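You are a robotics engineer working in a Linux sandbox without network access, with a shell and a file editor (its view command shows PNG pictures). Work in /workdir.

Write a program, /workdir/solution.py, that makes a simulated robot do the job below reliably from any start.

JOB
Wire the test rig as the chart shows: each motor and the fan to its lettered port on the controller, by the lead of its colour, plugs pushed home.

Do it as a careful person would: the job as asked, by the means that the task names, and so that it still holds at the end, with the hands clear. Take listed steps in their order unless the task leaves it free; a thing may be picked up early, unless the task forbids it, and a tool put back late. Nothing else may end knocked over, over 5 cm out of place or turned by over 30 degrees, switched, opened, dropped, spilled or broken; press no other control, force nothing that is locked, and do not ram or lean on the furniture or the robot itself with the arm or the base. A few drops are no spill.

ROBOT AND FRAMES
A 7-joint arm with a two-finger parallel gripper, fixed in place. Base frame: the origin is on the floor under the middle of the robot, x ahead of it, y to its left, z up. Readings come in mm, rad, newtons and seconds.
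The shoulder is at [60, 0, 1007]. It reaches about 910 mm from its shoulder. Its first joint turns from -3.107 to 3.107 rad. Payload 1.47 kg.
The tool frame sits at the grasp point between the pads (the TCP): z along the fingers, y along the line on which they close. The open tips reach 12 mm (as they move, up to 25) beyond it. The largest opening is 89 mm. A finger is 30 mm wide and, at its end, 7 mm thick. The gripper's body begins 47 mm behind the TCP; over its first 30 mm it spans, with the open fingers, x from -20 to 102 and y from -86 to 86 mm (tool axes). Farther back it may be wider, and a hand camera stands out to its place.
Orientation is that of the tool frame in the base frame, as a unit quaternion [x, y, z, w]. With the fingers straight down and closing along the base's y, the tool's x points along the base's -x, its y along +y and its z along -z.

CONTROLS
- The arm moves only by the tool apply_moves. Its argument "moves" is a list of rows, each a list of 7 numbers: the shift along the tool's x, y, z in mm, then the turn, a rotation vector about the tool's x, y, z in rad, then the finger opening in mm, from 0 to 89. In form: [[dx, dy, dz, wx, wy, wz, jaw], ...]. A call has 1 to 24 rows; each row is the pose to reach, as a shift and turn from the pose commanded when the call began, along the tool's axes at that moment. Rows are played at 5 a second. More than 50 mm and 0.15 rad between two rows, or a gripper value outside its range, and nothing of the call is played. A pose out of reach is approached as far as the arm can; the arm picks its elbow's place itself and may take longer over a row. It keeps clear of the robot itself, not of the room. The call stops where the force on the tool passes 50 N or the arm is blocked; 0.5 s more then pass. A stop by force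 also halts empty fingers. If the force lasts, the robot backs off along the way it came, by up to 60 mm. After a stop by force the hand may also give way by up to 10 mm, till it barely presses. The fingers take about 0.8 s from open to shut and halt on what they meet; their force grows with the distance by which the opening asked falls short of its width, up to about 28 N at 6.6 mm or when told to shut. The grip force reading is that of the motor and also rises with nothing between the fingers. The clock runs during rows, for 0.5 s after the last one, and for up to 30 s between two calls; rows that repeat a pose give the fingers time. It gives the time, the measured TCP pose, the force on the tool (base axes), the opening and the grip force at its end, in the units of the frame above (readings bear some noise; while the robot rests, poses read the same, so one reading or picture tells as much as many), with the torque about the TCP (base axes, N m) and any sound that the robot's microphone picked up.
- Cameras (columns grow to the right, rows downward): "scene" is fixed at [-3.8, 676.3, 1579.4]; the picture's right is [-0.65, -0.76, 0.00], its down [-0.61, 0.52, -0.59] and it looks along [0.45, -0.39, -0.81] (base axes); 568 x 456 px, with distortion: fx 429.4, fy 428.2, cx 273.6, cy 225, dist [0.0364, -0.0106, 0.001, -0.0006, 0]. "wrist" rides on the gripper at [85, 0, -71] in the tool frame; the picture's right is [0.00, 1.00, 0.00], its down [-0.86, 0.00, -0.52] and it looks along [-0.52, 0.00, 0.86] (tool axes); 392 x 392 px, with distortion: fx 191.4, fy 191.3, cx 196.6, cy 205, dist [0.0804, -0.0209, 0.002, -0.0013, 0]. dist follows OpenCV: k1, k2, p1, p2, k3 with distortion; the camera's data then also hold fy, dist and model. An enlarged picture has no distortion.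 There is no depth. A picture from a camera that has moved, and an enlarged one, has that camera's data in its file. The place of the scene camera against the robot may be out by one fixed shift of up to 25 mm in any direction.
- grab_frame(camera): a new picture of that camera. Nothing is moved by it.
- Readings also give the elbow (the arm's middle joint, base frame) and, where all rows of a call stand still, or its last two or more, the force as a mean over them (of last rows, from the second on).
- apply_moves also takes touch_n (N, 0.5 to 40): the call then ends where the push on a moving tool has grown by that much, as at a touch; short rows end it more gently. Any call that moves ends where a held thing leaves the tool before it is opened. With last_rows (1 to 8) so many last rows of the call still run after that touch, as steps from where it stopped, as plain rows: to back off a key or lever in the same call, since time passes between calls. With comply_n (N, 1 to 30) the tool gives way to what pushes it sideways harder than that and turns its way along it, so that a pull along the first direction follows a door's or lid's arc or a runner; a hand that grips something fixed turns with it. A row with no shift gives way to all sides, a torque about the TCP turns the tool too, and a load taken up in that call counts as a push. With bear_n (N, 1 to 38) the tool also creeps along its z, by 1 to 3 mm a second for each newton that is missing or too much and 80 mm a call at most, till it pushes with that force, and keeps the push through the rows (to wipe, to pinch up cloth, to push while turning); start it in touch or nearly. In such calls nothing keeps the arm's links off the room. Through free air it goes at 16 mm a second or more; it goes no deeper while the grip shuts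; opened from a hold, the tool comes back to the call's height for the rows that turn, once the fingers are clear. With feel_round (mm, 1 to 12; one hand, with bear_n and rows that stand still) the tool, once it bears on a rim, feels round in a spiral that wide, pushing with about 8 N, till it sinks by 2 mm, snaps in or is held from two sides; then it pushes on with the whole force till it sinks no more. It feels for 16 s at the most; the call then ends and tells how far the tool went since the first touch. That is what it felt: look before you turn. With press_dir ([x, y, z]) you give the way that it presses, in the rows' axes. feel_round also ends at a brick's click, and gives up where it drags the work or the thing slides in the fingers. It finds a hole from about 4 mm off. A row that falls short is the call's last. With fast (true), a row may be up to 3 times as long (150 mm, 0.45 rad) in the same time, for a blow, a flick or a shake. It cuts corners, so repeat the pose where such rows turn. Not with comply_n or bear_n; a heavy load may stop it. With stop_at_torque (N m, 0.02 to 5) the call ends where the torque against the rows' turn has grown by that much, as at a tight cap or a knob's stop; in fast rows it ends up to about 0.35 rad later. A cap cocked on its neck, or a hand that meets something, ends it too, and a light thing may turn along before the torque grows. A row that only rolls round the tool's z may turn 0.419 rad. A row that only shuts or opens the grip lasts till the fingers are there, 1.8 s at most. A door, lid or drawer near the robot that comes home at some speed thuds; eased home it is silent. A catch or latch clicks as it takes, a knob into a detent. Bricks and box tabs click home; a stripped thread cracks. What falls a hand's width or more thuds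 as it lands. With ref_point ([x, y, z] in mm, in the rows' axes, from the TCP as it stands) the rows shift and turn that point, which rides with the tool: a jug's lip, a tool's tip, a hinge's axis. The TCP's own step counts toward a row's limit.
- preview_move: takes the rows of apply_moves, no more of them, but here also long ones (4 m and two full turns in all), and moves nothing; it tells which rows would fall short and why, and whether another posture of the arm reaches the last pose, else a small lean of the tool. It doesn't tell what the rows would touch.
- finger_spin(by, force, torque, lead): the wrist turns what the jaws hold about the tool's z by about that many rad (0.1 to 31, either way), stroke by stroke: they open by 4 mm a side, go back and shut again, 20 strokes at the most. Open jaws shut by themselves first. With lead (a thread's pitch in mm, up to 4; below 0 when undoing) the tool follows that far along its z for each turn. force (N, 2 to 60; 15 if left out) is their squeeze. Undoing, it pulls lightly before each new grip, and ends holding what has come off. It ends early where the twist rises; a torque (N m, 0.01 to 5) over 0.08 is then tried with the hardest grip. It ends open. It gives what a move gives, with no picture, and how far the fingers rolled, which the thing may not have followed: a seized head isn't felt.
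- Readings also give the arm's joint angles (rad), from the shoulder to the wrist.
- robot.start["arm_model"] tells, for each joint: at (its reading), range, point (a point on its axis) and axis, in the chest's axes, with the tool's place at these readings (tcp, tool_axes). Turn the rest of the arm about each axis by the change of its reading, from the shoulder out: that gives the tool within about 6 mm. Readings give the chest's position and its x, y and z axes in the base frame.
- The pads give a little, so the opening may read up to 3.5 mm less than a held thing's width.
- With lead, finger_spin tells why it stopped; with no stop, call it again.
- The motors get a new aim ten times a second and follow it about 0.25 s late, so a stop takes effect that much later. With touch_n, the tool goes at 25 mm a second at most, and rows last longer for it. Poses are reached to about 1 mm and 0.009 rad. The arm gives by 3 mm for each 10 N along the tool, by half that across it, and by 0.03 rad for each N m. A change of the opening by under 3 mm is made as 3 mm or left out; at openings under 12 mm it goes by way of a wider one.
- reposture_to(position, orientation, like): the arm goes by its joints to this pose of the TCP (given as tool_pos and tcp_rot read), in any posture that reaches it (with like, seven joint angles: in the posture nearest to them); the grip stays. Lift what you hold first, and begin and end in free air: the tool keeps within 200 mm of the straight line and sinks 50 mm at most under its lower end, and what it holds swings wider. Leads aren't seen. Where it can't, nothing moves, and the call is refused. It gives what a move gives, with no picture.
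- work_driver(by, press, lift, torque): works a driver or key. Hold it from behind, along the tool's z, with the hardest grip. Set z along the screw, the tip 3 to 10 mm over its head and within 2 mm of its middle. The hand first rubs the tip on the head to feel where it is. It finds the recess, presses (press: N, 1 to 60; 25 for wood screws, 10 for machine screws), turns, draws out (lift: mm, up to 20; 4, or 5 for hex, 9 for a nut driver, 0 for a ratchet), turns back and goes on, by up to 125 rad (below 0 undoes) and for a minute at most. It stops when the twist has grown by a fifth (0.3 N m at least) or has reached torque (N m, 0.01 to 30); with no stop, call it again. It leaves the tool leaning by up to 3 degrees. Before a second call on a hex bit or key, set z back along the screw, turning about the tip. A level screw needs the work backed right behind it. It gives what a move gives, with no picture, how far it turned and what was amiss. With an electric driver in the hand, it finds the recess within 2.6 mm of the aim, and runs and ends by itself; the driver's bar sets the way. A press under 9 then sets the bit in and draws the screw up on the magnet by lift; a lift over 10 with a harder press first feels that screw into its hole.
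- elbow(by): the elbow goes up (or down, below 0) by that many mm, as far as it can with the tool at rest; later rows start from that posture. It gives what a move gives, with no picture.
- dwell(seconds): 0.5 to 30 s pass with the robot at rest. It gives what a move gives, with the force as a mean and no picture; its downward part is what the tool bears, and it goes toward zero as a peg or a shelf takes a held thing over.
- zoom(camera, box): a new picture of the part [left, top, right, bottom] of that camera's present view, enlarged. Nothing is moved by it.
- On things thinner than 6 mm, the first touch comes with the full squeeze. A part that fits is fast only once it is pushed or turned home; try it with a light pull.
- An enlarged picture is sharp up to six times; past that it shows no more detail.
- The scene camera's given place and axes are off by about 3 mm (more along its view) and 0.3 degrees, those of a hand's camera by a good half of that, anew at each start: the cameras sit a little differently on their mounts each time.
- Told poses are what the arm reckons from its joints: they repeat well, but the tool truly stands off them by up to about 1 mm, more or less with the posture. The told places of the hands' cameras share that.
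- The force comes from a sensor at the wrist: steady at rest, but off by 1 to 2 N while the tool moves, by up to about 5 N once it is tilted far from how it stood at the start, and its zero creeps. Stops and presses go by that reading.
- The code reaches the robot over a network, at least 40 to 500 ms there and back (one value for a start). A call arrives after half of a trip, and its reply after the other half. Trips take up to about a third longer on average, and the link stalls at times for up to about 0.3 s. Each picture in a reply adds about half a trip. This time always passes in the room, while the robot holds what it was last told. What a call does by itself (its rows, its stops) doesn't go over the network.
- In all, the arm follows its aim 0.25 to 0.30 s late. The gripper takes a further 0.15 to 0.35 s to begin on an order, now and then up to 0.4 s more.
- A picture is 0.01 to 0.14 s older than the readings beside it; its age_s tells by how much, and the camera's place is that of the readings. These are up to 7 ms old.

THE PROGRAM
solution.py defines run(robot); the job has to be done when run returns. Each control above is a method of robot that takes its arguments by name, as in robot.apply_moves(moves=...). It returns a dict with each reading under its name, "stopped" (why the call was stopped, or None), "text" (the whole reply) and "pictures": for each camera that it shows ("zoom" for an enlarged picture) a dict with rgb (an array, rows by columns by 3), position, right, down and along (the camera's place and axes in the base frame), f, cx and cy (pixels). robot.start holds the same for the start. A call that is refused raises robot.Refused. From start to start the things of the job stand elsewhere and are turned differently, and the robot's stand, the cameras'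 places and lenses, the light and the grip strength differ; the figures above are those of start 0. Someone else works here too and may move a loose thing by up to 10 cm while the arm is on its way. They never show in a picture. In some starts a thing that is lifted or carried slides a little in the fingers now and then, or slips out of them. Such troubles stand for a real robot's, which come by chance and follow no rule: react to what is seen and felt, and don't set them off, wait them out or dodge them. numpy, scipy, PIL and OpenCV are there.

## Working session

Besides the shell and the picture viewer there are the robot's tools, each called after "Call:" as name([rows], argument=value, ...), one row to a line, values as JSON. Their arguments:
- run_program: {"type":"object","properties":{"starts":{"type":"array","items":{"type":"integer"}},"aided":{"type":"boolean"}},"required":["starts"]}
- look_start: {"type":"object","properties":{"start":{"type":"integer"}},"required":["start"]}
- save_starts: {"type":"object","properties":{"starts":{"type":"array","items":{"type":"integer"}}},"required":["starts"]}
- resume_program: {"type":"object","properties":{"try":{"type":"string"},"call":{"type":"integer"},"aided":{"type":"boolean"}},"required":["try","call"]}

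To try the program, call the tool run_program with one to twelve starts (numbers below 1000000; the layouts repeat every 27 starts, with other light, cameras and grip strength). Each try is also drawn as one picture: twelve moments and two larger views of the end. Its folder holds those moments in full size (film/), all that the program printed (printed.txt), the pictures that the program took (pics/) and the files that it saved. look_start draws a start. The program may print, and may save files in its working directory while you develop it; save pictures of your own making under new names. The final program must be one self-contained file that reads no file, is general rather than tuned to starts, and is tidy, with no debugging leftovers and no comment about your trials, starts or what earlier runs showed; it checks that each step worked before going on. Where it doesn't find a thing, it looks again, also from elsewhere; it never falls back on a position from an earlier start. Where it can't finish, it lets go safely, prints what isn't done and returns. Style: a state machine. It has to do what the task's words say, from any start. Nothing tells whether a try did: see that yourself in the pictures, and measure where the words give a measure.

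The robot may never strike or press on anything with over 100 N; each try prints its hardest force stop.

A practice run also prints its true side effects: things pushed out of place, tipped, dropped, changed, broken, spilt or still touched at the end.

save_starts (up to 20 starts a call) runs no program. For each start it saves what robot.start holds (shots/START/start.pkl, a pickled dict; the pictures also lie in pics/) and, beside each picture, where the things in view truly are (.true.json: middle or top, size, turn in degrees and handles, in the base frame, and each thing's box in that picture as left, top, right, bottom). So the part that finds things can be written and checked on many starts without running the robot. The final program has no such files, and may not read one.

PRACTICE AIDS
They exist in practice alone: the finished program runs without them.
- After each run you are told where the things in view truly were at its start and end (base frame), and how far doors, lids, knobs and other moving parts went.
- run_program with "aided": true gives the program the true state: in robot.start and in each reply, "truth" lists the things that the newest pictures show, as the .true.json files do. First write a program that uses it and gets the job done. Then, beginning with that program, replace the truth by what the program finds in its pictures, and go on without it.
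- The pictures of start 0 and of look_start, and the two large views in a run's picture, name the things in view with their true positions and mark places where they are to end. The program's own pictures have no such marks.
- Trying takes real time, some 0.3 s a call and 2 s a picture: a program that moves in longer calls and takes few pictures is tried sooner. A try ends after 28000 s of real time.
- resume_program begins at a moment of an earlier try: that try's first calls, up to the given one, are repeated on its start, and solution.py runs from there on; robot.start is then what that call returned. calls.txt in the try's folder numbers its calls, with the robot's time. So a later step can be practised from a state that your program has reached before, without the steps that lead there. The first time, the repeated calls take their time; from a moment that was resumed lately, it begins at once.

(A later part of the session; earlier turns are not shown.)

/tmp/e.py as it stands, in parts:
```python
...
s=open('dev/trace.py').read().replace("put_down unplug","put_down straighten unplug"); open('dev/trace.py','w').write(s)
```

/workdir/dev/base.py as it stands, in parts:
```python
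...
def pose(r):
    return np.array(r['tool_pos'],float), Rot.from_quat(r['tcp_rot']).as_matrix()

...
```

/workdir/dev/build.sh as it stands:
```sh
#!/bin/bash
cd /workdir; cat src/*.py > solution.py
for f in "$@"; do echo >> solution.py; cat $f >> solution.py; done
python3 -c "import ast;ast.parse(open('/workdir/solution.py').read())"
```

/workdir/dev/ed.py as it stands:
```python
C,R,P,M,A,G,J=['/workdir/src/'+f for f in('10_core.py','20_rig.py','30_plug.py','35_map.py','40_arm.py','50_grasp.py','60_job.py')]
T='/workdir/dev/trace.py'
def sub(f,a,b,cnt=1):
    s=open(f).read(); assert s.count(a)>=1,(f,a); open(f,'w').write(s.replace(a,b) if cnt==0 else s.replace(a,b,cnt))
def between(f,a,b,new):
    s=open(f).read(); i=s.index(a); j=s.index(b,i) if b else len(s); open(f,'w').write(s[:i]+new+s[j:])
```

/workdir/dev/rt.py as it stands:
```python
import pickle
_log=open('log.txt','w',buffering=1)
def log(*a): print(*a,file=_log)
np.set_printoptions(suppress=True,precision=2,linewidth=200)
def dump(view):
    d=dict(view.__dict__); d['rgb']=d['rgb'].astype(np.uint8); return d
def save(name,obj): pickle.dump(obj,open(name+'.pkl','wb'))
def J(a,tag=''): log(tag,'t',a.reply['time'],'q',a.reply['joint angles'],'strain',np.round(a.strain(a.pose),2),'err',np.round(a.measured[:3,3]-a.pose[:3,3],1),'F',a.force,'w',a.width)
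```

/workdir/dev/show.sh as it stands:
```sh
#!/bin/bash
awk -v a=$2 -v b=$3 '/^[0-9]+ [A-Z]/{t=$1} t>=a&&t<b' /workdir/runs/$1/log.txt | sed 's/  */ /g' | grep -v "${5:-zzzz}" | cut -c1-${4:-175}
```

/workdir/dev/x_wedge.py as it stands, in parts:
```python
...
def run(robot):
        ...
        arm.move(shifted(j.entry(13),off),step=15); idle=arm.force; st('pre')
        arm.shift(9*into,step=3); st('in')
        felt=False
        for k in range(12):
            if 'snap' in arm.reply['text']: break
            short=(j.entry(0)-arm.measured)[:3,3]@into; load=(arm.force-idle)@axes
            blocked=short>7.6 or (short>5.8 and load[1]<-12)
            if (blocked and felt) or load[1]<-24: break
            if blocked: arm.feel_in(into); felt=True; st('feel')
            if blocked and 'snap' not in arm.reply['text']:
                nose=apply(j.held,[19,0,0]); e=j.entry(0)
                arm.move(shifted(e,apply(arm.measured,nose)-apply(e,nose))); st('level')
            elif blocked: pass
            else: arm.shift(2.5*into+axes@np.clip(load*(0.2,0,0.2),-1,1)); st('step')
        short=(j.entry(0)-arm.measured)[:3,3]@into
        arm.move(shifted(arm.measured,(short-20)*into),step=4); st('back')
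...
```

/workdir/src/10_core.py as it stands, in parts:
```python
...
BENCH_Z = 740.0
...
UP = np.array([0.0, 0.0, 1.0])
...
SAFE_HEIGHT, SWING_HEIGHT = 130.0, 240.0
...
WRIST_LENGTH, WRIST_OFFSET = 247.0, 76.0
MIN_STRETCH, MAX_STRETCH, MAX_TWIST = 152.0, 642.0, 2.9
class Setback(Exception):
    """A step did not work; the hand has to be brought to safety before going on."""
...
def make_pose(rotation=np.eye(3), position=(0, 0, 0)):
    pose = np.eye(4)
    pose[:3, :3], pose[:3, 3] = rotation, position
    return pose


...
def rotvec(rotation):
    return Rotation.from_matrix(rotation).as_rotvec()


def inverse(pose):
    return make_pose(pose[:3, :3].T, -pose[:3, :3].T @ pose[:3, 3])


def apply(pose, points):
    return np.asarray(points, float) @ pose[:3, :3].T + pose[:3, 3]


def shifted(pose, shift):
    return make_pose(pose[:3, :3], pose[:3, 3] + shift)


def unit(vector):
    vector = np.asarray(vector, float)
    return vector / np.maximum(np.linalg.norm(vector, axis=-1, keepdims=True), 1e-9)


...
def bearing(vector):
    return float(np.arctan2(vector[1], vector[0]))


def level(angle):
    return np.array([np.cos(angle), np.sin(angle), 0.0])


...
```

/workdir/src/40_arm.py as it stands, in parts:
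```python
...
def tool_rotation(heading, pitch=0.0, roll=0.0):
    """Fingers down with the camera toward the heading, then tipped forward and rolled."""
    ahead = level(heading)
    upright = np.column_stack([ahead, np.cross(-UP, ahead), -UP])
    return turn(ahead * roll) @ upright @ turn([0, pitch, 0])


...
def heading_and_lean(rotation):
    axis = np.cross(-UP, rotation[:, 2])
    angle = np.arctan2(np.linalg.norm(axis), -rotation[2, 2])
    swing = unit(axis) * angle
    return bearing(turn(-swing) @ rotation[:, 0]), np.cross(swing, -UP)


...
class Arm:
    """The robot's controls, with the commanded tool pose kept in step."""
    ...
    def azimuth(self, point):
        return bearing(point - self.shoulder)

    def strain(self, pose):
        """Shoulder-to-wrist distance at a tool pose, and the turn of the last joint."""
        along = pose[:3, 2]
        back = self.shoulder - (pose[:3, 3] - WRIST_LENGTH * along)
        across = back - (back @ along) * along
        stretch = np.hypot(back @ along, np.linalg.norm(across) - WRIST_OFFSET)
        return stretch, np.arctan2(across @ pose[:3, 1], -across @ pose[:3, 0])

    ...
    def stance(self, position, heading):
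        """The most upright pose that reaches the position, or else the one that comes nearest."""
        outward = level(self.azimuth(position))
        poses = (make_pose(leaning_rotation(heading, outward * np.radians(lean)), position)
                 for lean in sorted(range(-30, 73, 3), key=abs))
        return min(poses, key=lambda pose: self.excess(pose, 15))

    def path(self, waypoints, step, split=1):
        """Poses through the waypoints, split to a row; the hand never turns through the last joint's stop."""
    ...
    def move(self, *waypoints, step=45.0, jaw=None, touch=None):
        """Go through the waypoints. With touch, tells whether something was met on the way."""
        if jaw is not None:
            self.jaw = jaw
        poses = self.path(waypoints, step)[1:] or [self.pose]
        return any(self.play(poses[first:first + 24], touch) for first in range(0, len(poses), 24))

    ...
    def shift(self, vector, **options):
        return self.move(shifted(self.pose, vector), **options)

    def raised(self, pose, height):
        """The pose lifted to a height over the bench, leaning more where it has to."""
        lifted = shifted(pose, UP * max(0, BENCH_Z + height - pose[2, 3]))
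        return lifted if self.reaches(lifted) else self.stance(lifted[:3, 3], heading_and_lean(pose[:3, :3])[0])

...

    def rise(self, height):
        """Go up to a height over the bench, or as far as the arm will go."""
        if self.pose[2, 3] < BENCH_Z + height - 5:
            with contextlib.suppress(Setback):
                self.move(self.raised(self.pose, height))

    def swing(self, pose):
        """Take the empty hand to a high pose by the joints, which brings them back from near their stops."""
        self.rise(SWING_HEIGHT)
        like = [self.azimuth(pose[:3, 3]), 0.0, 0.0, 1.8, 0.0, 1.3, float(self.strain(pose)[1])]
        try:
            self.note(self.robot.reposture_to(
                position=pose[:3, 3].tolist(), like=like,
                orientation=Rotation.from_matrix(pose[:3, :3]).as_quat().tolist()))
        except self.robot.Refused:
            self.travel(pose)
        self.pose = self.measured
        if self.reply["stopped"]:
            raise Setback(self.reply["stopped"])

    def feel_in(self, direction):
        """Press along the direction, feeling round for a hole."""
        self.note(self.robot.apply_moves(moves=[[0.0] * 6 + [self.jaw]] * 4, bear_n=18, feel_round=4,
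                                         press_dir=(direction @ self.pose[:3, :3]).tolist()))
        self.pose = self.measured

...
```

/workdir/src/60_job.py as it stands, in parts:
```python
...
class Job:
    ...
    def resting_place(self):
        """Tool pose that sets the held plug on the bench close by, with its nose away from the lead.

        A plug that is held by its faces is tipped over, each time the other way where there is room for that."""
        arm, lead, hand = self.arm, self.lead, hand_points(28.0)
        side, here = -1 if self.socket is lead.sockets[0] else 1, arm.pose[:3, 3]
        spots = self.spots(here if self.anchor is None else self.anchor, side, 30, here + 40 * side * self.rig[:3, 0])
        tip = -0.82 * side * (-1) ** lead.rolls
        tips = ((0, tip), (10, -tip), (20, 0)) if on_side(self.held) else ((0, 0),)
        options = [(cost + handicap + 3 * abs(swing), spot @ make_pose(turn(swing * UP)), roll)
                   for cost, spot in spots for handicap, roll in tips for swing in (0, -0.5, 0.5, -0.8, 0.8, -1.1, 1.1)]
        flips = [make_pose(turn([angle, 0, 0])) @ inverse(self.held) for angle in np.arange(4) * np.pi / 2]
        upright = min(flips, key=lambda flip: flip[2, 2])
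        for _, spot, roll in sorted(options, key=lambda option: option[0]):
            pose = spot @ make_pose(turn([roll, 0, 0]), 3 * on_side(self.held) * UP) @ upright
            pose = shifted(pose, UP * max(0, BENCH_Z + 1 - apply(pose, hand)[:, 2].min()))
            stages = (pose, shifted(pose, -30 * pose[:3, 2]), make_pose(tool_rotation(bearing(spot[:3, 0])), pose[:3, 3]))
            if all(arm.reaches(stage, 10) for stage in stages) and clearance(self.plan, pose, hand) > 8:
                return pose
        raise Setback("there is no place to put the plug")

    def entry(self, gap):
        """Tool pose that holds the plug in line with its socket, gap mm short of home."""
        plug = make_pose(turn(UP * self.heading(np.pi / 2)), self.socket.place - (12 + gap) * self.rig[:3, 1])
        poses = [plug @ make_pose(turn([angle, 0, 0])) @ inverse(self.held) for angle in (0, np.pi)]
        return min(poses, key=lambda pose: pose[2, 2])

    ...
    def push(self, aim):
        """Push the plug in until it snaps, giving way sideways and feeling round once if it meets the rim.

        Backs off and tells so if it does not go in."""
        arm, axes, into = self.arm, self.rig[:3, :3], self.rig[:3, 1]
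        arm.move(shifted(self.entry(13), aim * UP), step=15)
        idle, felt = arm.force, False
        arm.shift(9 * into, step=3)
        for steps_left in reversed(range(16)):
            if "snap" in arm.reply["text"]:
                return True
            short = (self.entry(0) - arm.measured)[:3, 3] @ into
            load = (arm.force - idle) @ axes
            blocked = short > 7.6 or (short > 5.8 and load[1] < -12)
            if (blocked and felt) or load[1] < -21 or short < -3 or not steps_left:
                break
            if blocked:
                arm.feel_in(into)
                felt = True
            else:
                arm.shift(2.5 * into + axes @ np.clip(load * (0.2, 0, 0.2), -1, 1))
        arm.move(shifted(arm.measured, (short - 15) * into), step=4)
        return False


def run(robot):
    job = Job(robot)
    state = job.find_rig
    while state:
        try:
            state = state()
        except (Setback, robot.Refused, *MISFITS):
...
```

```bash
cd /workdir; dev/show.sh 041_start88 1100 1160 200; awk '$1>1125 && $1<1152' runs/041_start88/joints.txt | cut -c1-200
```

```text
1102 PICK red
 fit089 look 0.95 (-278.1 -127.1 9.3 h-106 u0 r103) moved [-0.9 -0.4 3.3] intool [ 4.9 1.6 107.7] pitch 3.8 roll -76.3
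 fit090 look 1.00 (-278.0 -127.4 8.9 h-106 u-0 r103) moved [ 0.3 -0.4 -0. ] intool [ 8.3 2.6 56.8] pitch 4.3 roll -85.7
 fit091 look 1.00 (-278.2 -127.6 9.3 h-106 u0 r103) moved [0.2 0.4 0. ] intool [ 8.6 -0.8 21.5] pitch 3.5 roll -86.5
 width 11.9 tool (-280.8 -116.4 29.4 h-107 u4 r-167)
 fit092 held 0.99 (-281.6 -124.5 69.2 h-106 u1 r102) moved [-0.1 0. 0.4] intool [ 8.6 0.4 21.5] pitch 3.2 roll -86.5
1122 INSERT red
1122 PUT_DOWN red
 !! 1141.9 None ["out of reach, approached as far as the arm can: row 2 (row 2: the arm would meet the robot's body; short by 6.0 mm and 0.07 rad)"]
 SETBACK Setback('a pose was out of reach') 
1142 LET_GO red
 !! 1143.6 None ["out of reach, approached as far as the arm can: row 1 (row 1: the arm would meet the robot's body; short by 15.0 mm and 0.0 rad)"]
 !! 1144.5 None ["out of reach, approached as far as the arm can: row 1 (row 1: the arm would meet the robot's body; short by 11.0 mm and 0.122 rad)"]
1144 CHOOSE red
 !! 1145.4 None ["out of reach, approached as far as the arm can: row 1 (row 1: the arm would meet the robot's body; short by 43.0 mm and 0.0 rad)"]
 !! 1147.3 the force on the tool passed its limit at 50 N (the readings are from after the stop); the commanded pose is now the measured one ['heard: pop']
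 SETBACK Setback('the force on the tool passed its limit at 50 N (the readings are from after the stop); the commanded pose is now the measured one') 
1147 RECOVER red
1147 LET_GO red
1151 CHOOSE red
 plan27 red ['(-290.0 -66.0 6.0 h-144 u0 r0)', '(-278.0 -128.0 6.0 h-108 u0 r0)', '(-240.0 -100.0 19.3 h0 u-0 r137)']
1151 CHECK red
 fit093 seat 0.00 (-190.6 -13.1 40.0 h90 u-0 r0) moved [1.3 0.5 0.5] intool [ 96.3 0.8 100. ] pitch 16.7 roll -0.0
 fit094 seat 0.00 (-190.4 -13.0 40.1 h94 u0 r0) moved [1.4 0.3 0.5] intool [ 95.9 -29. 100.9] pitch 17.1 roll -1.0
 fit095 seat 0.00 (-190.9 -12.9 39.9 h92 u0 r0) moved [1.5 0.9 0.4] intool [ 95.9 29.9 101. ] pitch 17.1 roll -0.9
 fit096 seat 0.79 (-79.7 -11.9 40.0 h91 u-0 r0) moved [ 2.2 -0.2 0.5] intool [96.1 1.9 95.5] pitch 21.9 roll -0.3
 fit097 seat 0.90 (-39.9 -11.9 40.5 h90 u-0 r-0) moved [ 2.6 -0.3 0.7] intool [95.6 1.8 95.5] pitch 21.9 roll -0.0
 fit098 seat 0.90 (-0.0 -12.0 40.8 h90 u-0 r-0) moved [2.7 0.1 0.9] intool [96.5 1.5 96. ] pitch 22.3 roll 0.4
 fit099 seat 0.90 (79.4 -12.3 40.5 h88 u-0 r-0) moved [2.7 0.7 0.8] intool [96.4 -0.8 95.9] pitch 22.0 roll 0.5
 fit100 seat 0.97 (190.6 -11.7 41.1 h91 u-0 r0) moved [ 2.8 -0.4 0.7] intool [95. 2.5 95.2] pitch 22.1 roll -0.3
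 fit101 seat 1.00 (274.9 -11.5 40.8 h90 u-0 r-0) moved [2.8 0.3 0.8] intool [96.6 0.9 95.4] pitch 22.2 roll 0.0
 fit102 seat 0.89 (365.1 -11.9 41.0 h90 u-0 r-0) moved [2.3 0.1 0.8] intool [95.4 0.7 94.8] pitch 22.2 roll -0.0
1128.4 put_down 0.298 -0.19 -0.038 2.532 -0.094 0.874 0.019 | 404.0 79.0 870.0 | 316.52 -0.06 | 56.9 -3.0 1305.1 | 0.987 0.152 -0.033 0.037
1134.8 put_down -0.147 0.283 0.686 3.046 0.656 -0.939 1.426 | 404.0 65.0 801.0 | 149.15 2.17 | 183.9 15.2 1277.0 | -0.656 0.664 -0.267 0.24
1135.7 put_down -0.082 0.557 0.585 3.014 0.59 -1.293 1.442 | 404.0 65.0 792.0 | 152.97 2.45 | 253.9 12.9 1231.8 | -0.64 0.651 -0.305 0.272
1137.1 put_down -0.059 0.681 0.524 2.976 0.536 -1.379 1.442 | 404.0 65.0 773.0 | 163.42 2.56 | 280.8 13.0 1206.0 | -0.64 0.651 -0.304 0.273
1138.5 put_down -0.061 0.681 0.524 2.976 0.536 -1.379 1.442 | 404.0 65.0 773.0 | 163.47 2.56 | 280.8 13.0 1206.0 | -0.64 0.651 -0.304 0.273
1140.8 put_down 1.332 0.565 -0.709 3.145 0.295 -1.056 2.175 | 382.0 66.0 793.0 | 133.9 2.56 | 138.0 177.0 1232.7 | -0.64 0.651 -0.305 0.271
1141.9 put_down 1.463 0.117 -0.846 3.143 0.548 -0.712 1.702 | 381.0 66.0 806.0 | 129.01 2.19 | 107.0 63.9 1294.2 | -0.657 0.672 -0.256 0.226
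1142.8 let_go 1.463 0.122 -0.845 3.142 0.55 -0.71 1.705 | 382.0 67.0 806.0 | 129.51 2.19 | 106.9 66.0 1294.0 | -0.658 0.671 -0.257 0.226
1143.6 let_go 1.463 0.122 -0.845 3.142 0.548 -0.712 1.705 | 382.0 67.0 806.0 | 129.49 2.19 | 106.9 66.0 1294.0 | -0.658 0.671 -0.257 0.226
1144.5 let_go 1.463 0.122 -0.845 3.142 0.548 -0.712 1.705 | 382.0 67.0 806.0 | 129.49 2.19 | 106.9 66.0 1294.0 | -0.658 0.671 -0.257 0.226
1145.4 choose 1.463 0.122 -0.845 3.142 0.548 -0.71 1.705 | 382.0 67.0 806.0 | 129.49 2.19 | 106.9 66.0 1294.0 | -0.658 0.671 -0.257 0.226
1147.3 choose 0.794 0.253 -0.775 2.635 0.353 -0.124 1.089 | 518.0 -57.0 803.0 | 284.19 1.37 | 163.2 52.0 1281.1 | 0.751 -0.615 0.232 -0.067
1149.0 let_go 0.801 0.258 -0.777 2.637 0.356 -0.126 1.093 | 518.0 -56.0 802.0 | 284.02 1.38 | 164.0 54.2 1281.0 | 0.75 -0.616 0.233 -0.066
1149.8 let_go 1.054 0.229 -1.018 2.662 0.393 -0.084 1.068 | 511.0 -53.0 815.0 | 276.24 1.38 | 145.1 58.9 1286.0 | 0.75 -0.616 0.232 -0.067
1150.9 let_go 1.796 0.286 -1.77 2.644 0.48 0.126 0.993 | 511.0 -53.0 869.0 | 279.1 1.35 | 94.0 82.0 1291.0 | 0.75 -0.615 0.234 -0.068
```

```bash
cd /workdir; cp -r src /tmp/src_v43; cat > /tmp/e44.py <<'EOF'
exec(open('/workdir/dev/ed.py').read())
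between(A,"    def rise(self, height):","    def swing(self, pose):",'''    def rise(self, height):
        """Go up to a height over the bench, or as far as the arm will go; a folded arm stands the tool up first."""
        with contextlib.suppress(Setback):
            if self.strain(self.pose)[0] < MIN_STRETCH:
                self.move(self.stance(self.pose[:3, 3], heading_and_lean(self.pose[:3, :3])[0]))
            if self.pose[2, 3] < BENCH_Z + height - 5:
                self.move(self.raised(self.pose, height))

''')
sub(A,'''        self.rise(SWING_HEIGHT)
        like =''','''        self.rise(SWING_HEIGHT)
        if self.pose[2, 3] < BENCH_Z + SAFE_HEIGHT:
            raise Setback("the hand is too low to swing")
        like =''')
sub(J,'''            if blocked:
                arm.feel_in(into)
                felt = True
''','''            if blocked:
                self.feel_round()
                felt = True
''')
sub(J,'''        arm.move(shifted(arm.measured, (short - 15) * into), step=4)
        return False
''','''        arm.move(shifted(arm.measured, (short - 15) * into), step=4)
        return (self.entry(0) - arm.measured)[:3, 3] @ into < 9

    def feel_round(self):
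        """Feel round for the socket's mouth, then square the plug up again about its nose."""
        arm, nose, home = self.arm, apply(self.held, [19, 0, 0]), self.entry(0)
        arm.feel_in(self.rig[:3, 1])
        if "snap" not in arm.reply["text"]:
            arm.move(shifted(home, apply(arm.measured, nose) - apply(home, nose)))
''')
sub(J,'''        Backs off and tells so if it does not go in."""''','''        Backs off if it does not go in. Tells whether the plug is left in the socket."""''')
sub(J,'''            stages = (pose, shifted(pose, -30 * pose[:3, 2]), make_pose(tool_rotation(bearing(spot[:3, 0])), pose[:3, 3]))
''','''            regrip = make_pose(tool_rotation(bearing(spot[:3, 0])), pose[:3, 3])
            stages = (pose, shifted(pose, -30 * pose[:3, 2]), regrip)
''')
EOF
python3 /tmp/e44.py; cat > dev/x_fold.py <<'EOF'
def run(robot):
    robot.start={**robot.start,**robot.grab_frame(camera='wrist')}
    arm=Arm(robot); arm.jaw=28.0
    J(arm,'start')
    arm.rise(SAFE_HEIGHT); J(arm,'rose'); log(arm.measured[:3,3],arm.reply['text'][:600])
    arm.rise(SWING_HEIGHT); J(arm,'rose'); log(arm.measured[:3,3],arm.reply['text'][:600])
EOF
dev/build.sh dev/rt.py dev/x_fold.py
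```

```text
(no output)
```

Call:
resume_program(try="041_start88", call=715)

```text
start 88: the program ran to its end; ended at 1145 s after 3 calls; force stops 0; side effects: none; picture: runs/044_start88/film.png
truly, at the start (base frame, mm): red lead middle [475.0, -91.0, 742.0]; red plug middle [487.0, 165.0, 746.0], turned -3.0 degrees; red plug middle [463.0, -347.0, 746.0], turned 177.0 degrees; green lead middle [402.0, 9.0, 743.0]; green plug middle [395.0, 188.0, 746.0], turned 2.0 degrees; green plug middle [409.0, -170.0, 746.0], turned -178.0 degrees; blue lead middle [388.0, -334.0, 743.0]; blue plug middle [354.0, -158.0, 746.0], turned 11.0 degrees; blue plug middle [423.0, -510.0, 746.0], turned -169.0 degrees; yellow lead middle [625.0, -198.0, 743.0]; yellow plug middle [627.0, 58.0, 746.0], turned 0.0 degrees; yellow plug middle [623.0, -455.0, 746.0], turned 180.0 degrees; white lead middle [693.0, -171.0, 742.0]; white plug middle [703.0, 111.0, 746.0], turned -2.0 degrees; white plug middle [682.0, -453.0, 746.0], turned 178.0 degrees; wiring chart middle [836.0, -297.0, 873.0], turned -96.0 degrees
truly, at the end (base frame, mm): red lead middle [451.0, 128.0, 744.0]; red plug middle [497.0, 66.0, 749.0], turned -89.0 degrees; red plug middle [430.0, 57.0, 750.0], turned 35.0 degrees; green lead middle [418.0, -51.0, 761.0]; green plug middle [508.0, 5.0, 780.0], turned -90.0 degrees; green plug middle [508.0, -105.0, 780.0], turned -89.0 degrees; blue lead middle [415.0, -322.0, 763.0]; blue plug middle [508.0, -264.0, 781.0], turned -91.0 degrees; blue plug middle [508.0, -375.0, 780.0], turned -89.0 degrees; yellow lead middle [404.0, -299.0, 757.0]; yellow plug middle [508.0, -145.0, 780.0], turned -90.0 degrees; yellow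 plug middle [508.0, -460.0, 781.0], turned -90.0 degrees; white lead middle [403.0, -353.0, 757.0]; white plug middle [508.0, -185.0, 780.0], turned -90.0 degrees; white plug middle [509.0, -550.0, 780.0], turned -90.0 degrees; folded green t-shirt middle [522.0, 440.0, 771.0], turned -89.0 degrees
```

```bash
cd /workdir; cat runs/044_start88/log.txt
```

```text
start t 1142.8 q [1.463, 0.122, -0.845, 3.142, 0.55, -0.71, 1.705] strain [129.29   2.19] err [0. 0. 0.] F [0.1 0.5 0.7] w 28.1
rose t 1143.8 q [1.457, 0.08, -0.86, 3.14, 0.555, -0.688, 1.655] strain [129.76   2.14] err [0. 0. 0.] F [0.2 0.6 0.7] w 28.1
[381.6  66.4 806.4] time: 1143.8
tool_pos: [381.6, 66.4, 806.4]
tcp_rot: [-0.662, 0.671, -0.247, 0.224]
ft_force: [0.2, 0.6, 0.7]
moment: [-0.07, 0.1, -0.02]
gripper_width: 28.1
gripper_force: 0.1
joint angles: [1.457, 0.08, -0.86, 3.14, 0.555, -0.688, 1.655]
elbow: [106.1, 52.9, 1295.9]
out of reach, approached as far as the arm can: row 1 (row 1: the arm would meet the robot's body; short by 0.0 mm and 0.105 rad)
joints allow a turn about the tool's z of: [0.0, -4.887]
chest position: [0.0, 0.1, 1007.0]
chest axes: [[1.0, 0.0, 0.0], [0.0, 1.0, 0.0], [0.0, 0.0, 1.0]]
rose t 1144.7 q [1.457, 0.082, -0.86, 3.14, 0.555, -0.688, 1.655] strain [129.96   2.14] err [0. 0. 0.] F [0.2 0.6 0.7] w 28.1
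[381.7  66.5 806.3] time: 1144.7
tool_pos: [381.7, 66.5, 806.3]
tcp_rot: [-0.662, 0.672, -0.247, 0.224]
ft_force: [0.2, 0.6, 0.7]
moment: [-0.07, 0.09, -0.03]
gripper_width: 28.1
gripper_force: 0.1
joint angles: [1.457, 0.082, -0.86, 3.14, 0.555, -0.688, 1.655]
elbow: [106.1, 52.9, 1295.9]
out of reach, approached as far as the arm can: row 1 (row 1: the arm would meet the robot's body; short by 0.0 mm and 0.105 rad)
joints allow a turn about the tool's z of: [0.0, -4.887]
chest position: [0.0, 0.1, 1007.0]
chest axes: [[1.0, 0.0, 0.0], [0.0, 1.0, 0.0], [0.0, 0.0, 1.0]]
```

```bash
cd /workdir; cat > dev/x_fold.py <<'EOF'
def run(robot):
    robot.start={**robot.start,**robot.grab_frame(camera='wrist')}
    arm=Arm(robot); arm.jaw=28.0
    J(arm,'start'); log(arm.shoulder, arm.pose, robot.start['arm_model'])
    out=level(arm.azimuth(arm.pose[:3,3]))
    st=arm.stance(arm.pose[:3,3],heading_and_lean(arm.pose[:3,:3])[0]); log(st,arm.strain(st),heading_and_lean(arm.pose[:3,:3]),heading_and_lean(st[:3,:3]))
    def pv(tag,*w):
        poses=arm.path(w,45.)[1:]
        steps=[inverse(arm.pose)@p for p in poses]
        rows=[[*map(float, s[:3, 3]), *map(float, rotvec(s[:3, :3])), 28.] for s in steps]
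        r=robot.preview_move(moves=rows); log(tag,[np.round(arm.strain(p)[0]) for p in poses],r['text'][:500])
    pv('stance',st)
    pv('out30',shifted(arm.pose,30*out))
    pv('out30up30',shifted(arm.pose,30*out+30*UP))
    pv('out60up60',shifted(arm.pose,60*out+60*UP))
    pv('down20',shifted(arm.pose,-20*UP))
    pv('along20',shifted(arm.pose,20*arm.pose[:3,2]))
    pv('stance+out',shifted(st,40*out+40*UP))
    w=arm.pose[:3,3]-WRIST_LENGTH*arm.pose[:3,2]
    log('wrist',w, w-arm.shoulder)
    pv('away',shifted(arm.pose,40*unit(w-arm.shoulder)))
    pv('away',shifted(arm.pose,40*unit(w-arm.shoulder)),shifted(st,40*unit(w-arm.shoulder)))
EOF
dev/build.sh dev/rt.py dev/x_fold.py
```

```text
(no output)
```

Call:
resume_program(try="041_start88", call=715)

```text
start 88: the program ran to its end; ended at 1144 s after 10 calls; force stops 0; side effects: none; picture: runs/045_start88/film.png
truly, at the start (base frame, mm): red lead middle [475.0, -91.0, 742.0]; red plug middle [487.0, 165.0, 746.0], turned -3.0 degrees; red plug middle [463.0, -347.0, 746.0], turned 177.0 degrees; green lead middle [402.0, 9.0, 743.0]; green plug middle [395.0, 188.0, 746.0], turned 2.0 degrees; green plug middle [409.0, -170.0, 746.0], turned -178.0 degrees; blue lead middle [388.0, -334.0, 743.0]; blue plug middle [354.0, -158.0, 746.0], turned 11.0 degrees; blue plug middle [423.0, -510.0, 746.0], turned -169.0 degrees; yellow lead middle [625.0, -198.0, 743.0]; yellow plug middle [627.0, 58.0, 746.0], turned 0.0 degrees; yellow plug middle [623.0, -455.0, 746.0], turned 180.0 degrees; white lead middle [693.0, -171.0, 742.0]; white plug middle [703.0, 111.0, 746.0], turned -2.0 degrees; white plug middle [682.0, -453.0, 746.0], turned 178.0 degrees; wiring chart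 middle [836.0, -297.0, 873.0], turned -96.0 degrees
truly, at the end (base frame, mm): red lead middle [451.0, 128.0, 744.0]; red plug middle [497.0, 66.0, 749.0], turned -89.0 degrees; red plug middle [430.0, 57.0, 750.0], turned 35.0 degrees; green lead middle [418.0, -51.0, 761.0]; green plug middle [508.0, 5.0, 780.0], turned -90.0 degrees; green plug middle [508.0, -105.0, 780.0], turned -89.0 degrees; blue lead middle [415.0, -322.0, 763.0]; blue plug middle [508.0, -264.0, 781.0], turned -91.0 degrees; blue plug middle [508.0, -375.0, 780.0], turned -89.0 degrees; yellow lead middle [404.0, -299.0, 757.0]; yellow plug middle [508.0, -145.0, 780.0], turned -90.0 degrees; yellow plug middle [508.0, -460.0, 781.0], turned -90.0 degrees; white lead middle [403.0, -353.0, 757.0]; white plug middle [508.0, -185.0, 780.0], turned -90.0 degrees; white plug middle [509.0, -550.0, 780.0], turned -90.0 degrees; folded green t-shirt middle [522.0, 440.0, 771.0], turned -89.0 degrees
```

```bash
cd /workdir; cat runs/045_start88/log.txt
```

```text
start t 1142.8 q [1.463, 0.122, -0.845, 3.142, 0.55, -0.71, 1.705] strain [129.29   2.19] err [0. 0. 0.] F [0.1 0.5 0.7] w 28.1
[  60.     0.1 1007. ] [[ -0.03  -0.77   0.64 381.5 ]
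 [ -1.     0.    -0.05  66.7 ]
 [  0.03  -0.64  -0.77 806.2 ]
 [  0.     0.     0.     1.  ]] {'at': [-0.62849, 0.01536, -0.0651, 1.897, 0.00157, 1.22958, 2.44608], 'range': [[-3.05433, 3.05433], [-2.02458, 2.05949], [-3.05433, 3.05433], [-0.05236, 3.15905], [-3.05433, 3.05433], [-1.65806, 3.10669], [-3.05433, 3.05433]], 'point': [[60.0, 0.0, 0.0], [60.0, 0.0, 0.0], [63.6, -2.6, 293.0], [104.0, -36.2, 292.2], [372.1, -259.2, 250.5], [372.1, -259.2, 250.5], [430.5, -307.7, 153.5]], 'axis': [[0.0, 0.0, 1.0], [0.588, 0.8089, 0.0], [0.0124, -0.009, 0.9999], [0.6393, 0.7689, -0.001], [0.7243, -0.6027, -0.3348], [0.6397, 0.7686, 0.0004], [0.0001, 0.0004, -1.0]], 'slides': [False, False, False, False, False, False, False], 'tcp': [430.5, -307.7, 3.7], 'tool_axes': [[-1.0, -0.0013, -0.0002], [-0.0013, 1.0, 0.0004], [0.0001, 0.0004, -1.0]]}
[[ -0.02  -1.     0.   381.5 ]
 [ -1.     0.02   0.    66.7 ]
 [  0.     0.    -1.   806.2 ]
 [  0.     0.     0.     1.  ]] (np.float64(256.5204343681851), np.float64(1.7961446975555213)) (-1.5918798831107899, array([ 0.7 , -0.05,  0.  ])) (-1.5918798831107899, array([ 0.,  0., -0.]))
stance [np.float64(139.0), np.float64(155.0), np.float64(176.0), np.float64(201.0), np.float64(228.0), np.float64(257.0)] would fall short: row 1, 2, 3, 4, 5, 6 (row 1: the arm would meet the robot's body; short by 0.0 mm and 0.105 rad; another posture of the arm reaches the last pose)
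out30 [np.float64(157.0)] every row is in reach
out30up30 [np.float64(150.0)] every row is in reach
out60up60 [np.float64(150.0), np.float64(178.0)] every row is in reach
down20 [np.float64(138.0)] every row is in reach
along20 [np.float64(147.0)] every row is in reach
stance+out [np.float64(144.0), np.float64(168.0), np.float64(198.0), np.float64(232.0), np.float64(268.0), np.float64(305.0)] would fall short: row 1, 2, 3, 4, 5, 6 (row 1: the arm would meet the robot's body; short by 9.0 mm and 0.105 rad; another posture of the arm reaches the last pose)
wrist [223.02  78.55 995.28] [163.02  78.45 -11.72]
away [np.float64(167.0)] every row is in reach
away [np.float64(167.0), np.float64(178.0), np.float64(195.0), np.float64(216.0), np.float64(240.0), np.float64(266.0), np.float64(294.0)] every row is in reach
```

```bash
cd /workdir; cat > /tmp/e45.py <<'EOF'
exec(open('/workdir/dev/ed.py').read())
sub(A,'''or as far as the arm will go; a folded arm stands the tool up first."""''','''or as far as the arm will go; a folded arm reaches out a little first."""''')
sub(A,'''                self.move(self.stance(self.pose[:3, 3], heading_and_lean(self.pose[:3, :3])[0]))
            if self.pose[2, 3] < BENCH_Z + height - 5:''','''                self.shift(40 * level(self.azimuth(self.pose[:3, 3])) + 15 * UP)
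            if self.pose[2, 3] < BENCH_Z + height - 5:''')
EOF
python3 /tmp/e45.py; cat > dev/x_fold.py <<'EOF'
def run(robot):
    robot.start={**robot.start,**robot.grab_frame(camera='wrist')}
    arm=Arm(robot); arm.jaw=28.0
    J(arm,'start')
    arm.rise(SAFE_HEIGHT); J(arm,'rose'); log(arm.measured[:3,3],'out of reach' in arm.reply['text'])
    arm.rise(SWING_HEIGHT); J(arm,'rose'); log(arm.measured[:3,3],'out of reach' in arm.reply['text'])
EOF
dev/build.sh dev/rt.py dev/x_fold.py
```

```text
(no output)
```

Call:
resume_program(try="041_start88", call=715)

```text
start 88: the program ran to its end; ended at 1146 s after 4 calls; force stops 0; side effects: none; picture: runs/046_start88/film.png
truly, at the start (base frame, mm): red lead middle [475.0, -91.0, 742.0]; red plug middle [487.0, 165.0, 746.0], turned -3.0 degrees; red plug middle [463.0, -347.0, 746.0], turned 177.0 degrees; green lead middle [402.0, 9.0, 743.0]; green plug middle [395.0, 188.0, 746.0], turned 2.0 degrees; green plug middle [409.0, -170.0, 746.0], turned -178.0 degrees; blue lead middle [388.0, -334.0, 743.0]; blue plug middle [354.0, -158.0, 746.0], turned 11.0 degrees; blue plug middle [423.0, -510.0, 746.0], turned -169.0 degrees; yellow lead middle [625.0, -198.0, 743.0]; yellow plug middle [627.0, 58.0, 746.0], turned 0.0 degrees; yellow plug middle [623.0, -455.0, 746.0], turned 180.0 degrees; white lead middle [693.0, -171.0, 742.0]; white plug middle [703.0, 111.0, 746.0], turned -2.0 degrees; white plug middle [682.0, -453.0, 746.0], turned 178.0 degrees; wiring chart middle [836.0, -297.0, 873.0], turned -96.0 degrees
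truly, at the end (base frame, mm): red lead middle [451.0, 128.0, 744.0]; red plug middle [497.0, 66.0, 749.0], turned -89.0 degrees; red plug middle [430.0, 57.0, 750.0], turned 35.0 degrees; green lead middle [418.0, -51.0, 761.0]; green plug middle [508.0, 5.0, 780.0], turned -90.0 degrees; green plug middle [508.0, -105.0, 780.0], turned -89.0 degrees; blue lead middle [415.0, -322.0, 763.0]; blue plug middle [508.0, -264.0, 781.0], turned -91.0 degrees; blue plug middle [508.0, -375.0, 780.0], turned -89.0 degrees; yellow lead middle [404.0, -299.0, 757.0]; yellow plug middle [508.0, -145.0, 780.0], turned -90.0 degrees; yellow plug middle [508.0, -460.0, 781.0], turned -90.0 degrees; white lead middle [403.0, -353.0, 757.0]; white plug middle [508.0, -185.0, 780.0], turned -90.0 degrees; white plug middle [509.0, -550.0, 780.0], turned -90.0 degrees; folded green t-shirt middle [522.0, 440.0, 771.0], turned -89.0 degrees
```

```bash
cd /workdir; cat runs/046_start88/log.txt
```

```text
start t 1142.8 q [1.463, 0.122, -0.845, 3.142, 0.55, -0.71, 1.705] strain [129.29   2.19] err [0. 0. 0.] F [0.1 0.5 0.7] w 28.1
rose t 1145.1 q [1.461, -0.229, -0.759, 2.892, 1.323, -0.62, 0.803] strain [158.34   2.02] err [ 0.5  0.1 -0.1] F [0.5 0.3 0.5] w 28.1
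[421.2  74.9 869.9] False
rose t 1146.4 q [1.494, -0.55, -0.686, 2.581, 1.909, -0.911, 0.03] strain [197.21   1.9 ] err [ 0.1 -0.8  0.5] F [0.4 0.2 0.8] w 28.1
[420.8  74.  980.5] False
```

```bash
cd /workdir; dev/build.sh dev/rt.py dev/trace.py; awk 'length>120 {print FILENAME": "FNR}' src/*.py; python3 -m pyflakes solution.py 2>&1 | head
```

```text
python3.13: No module named pyflakes
```

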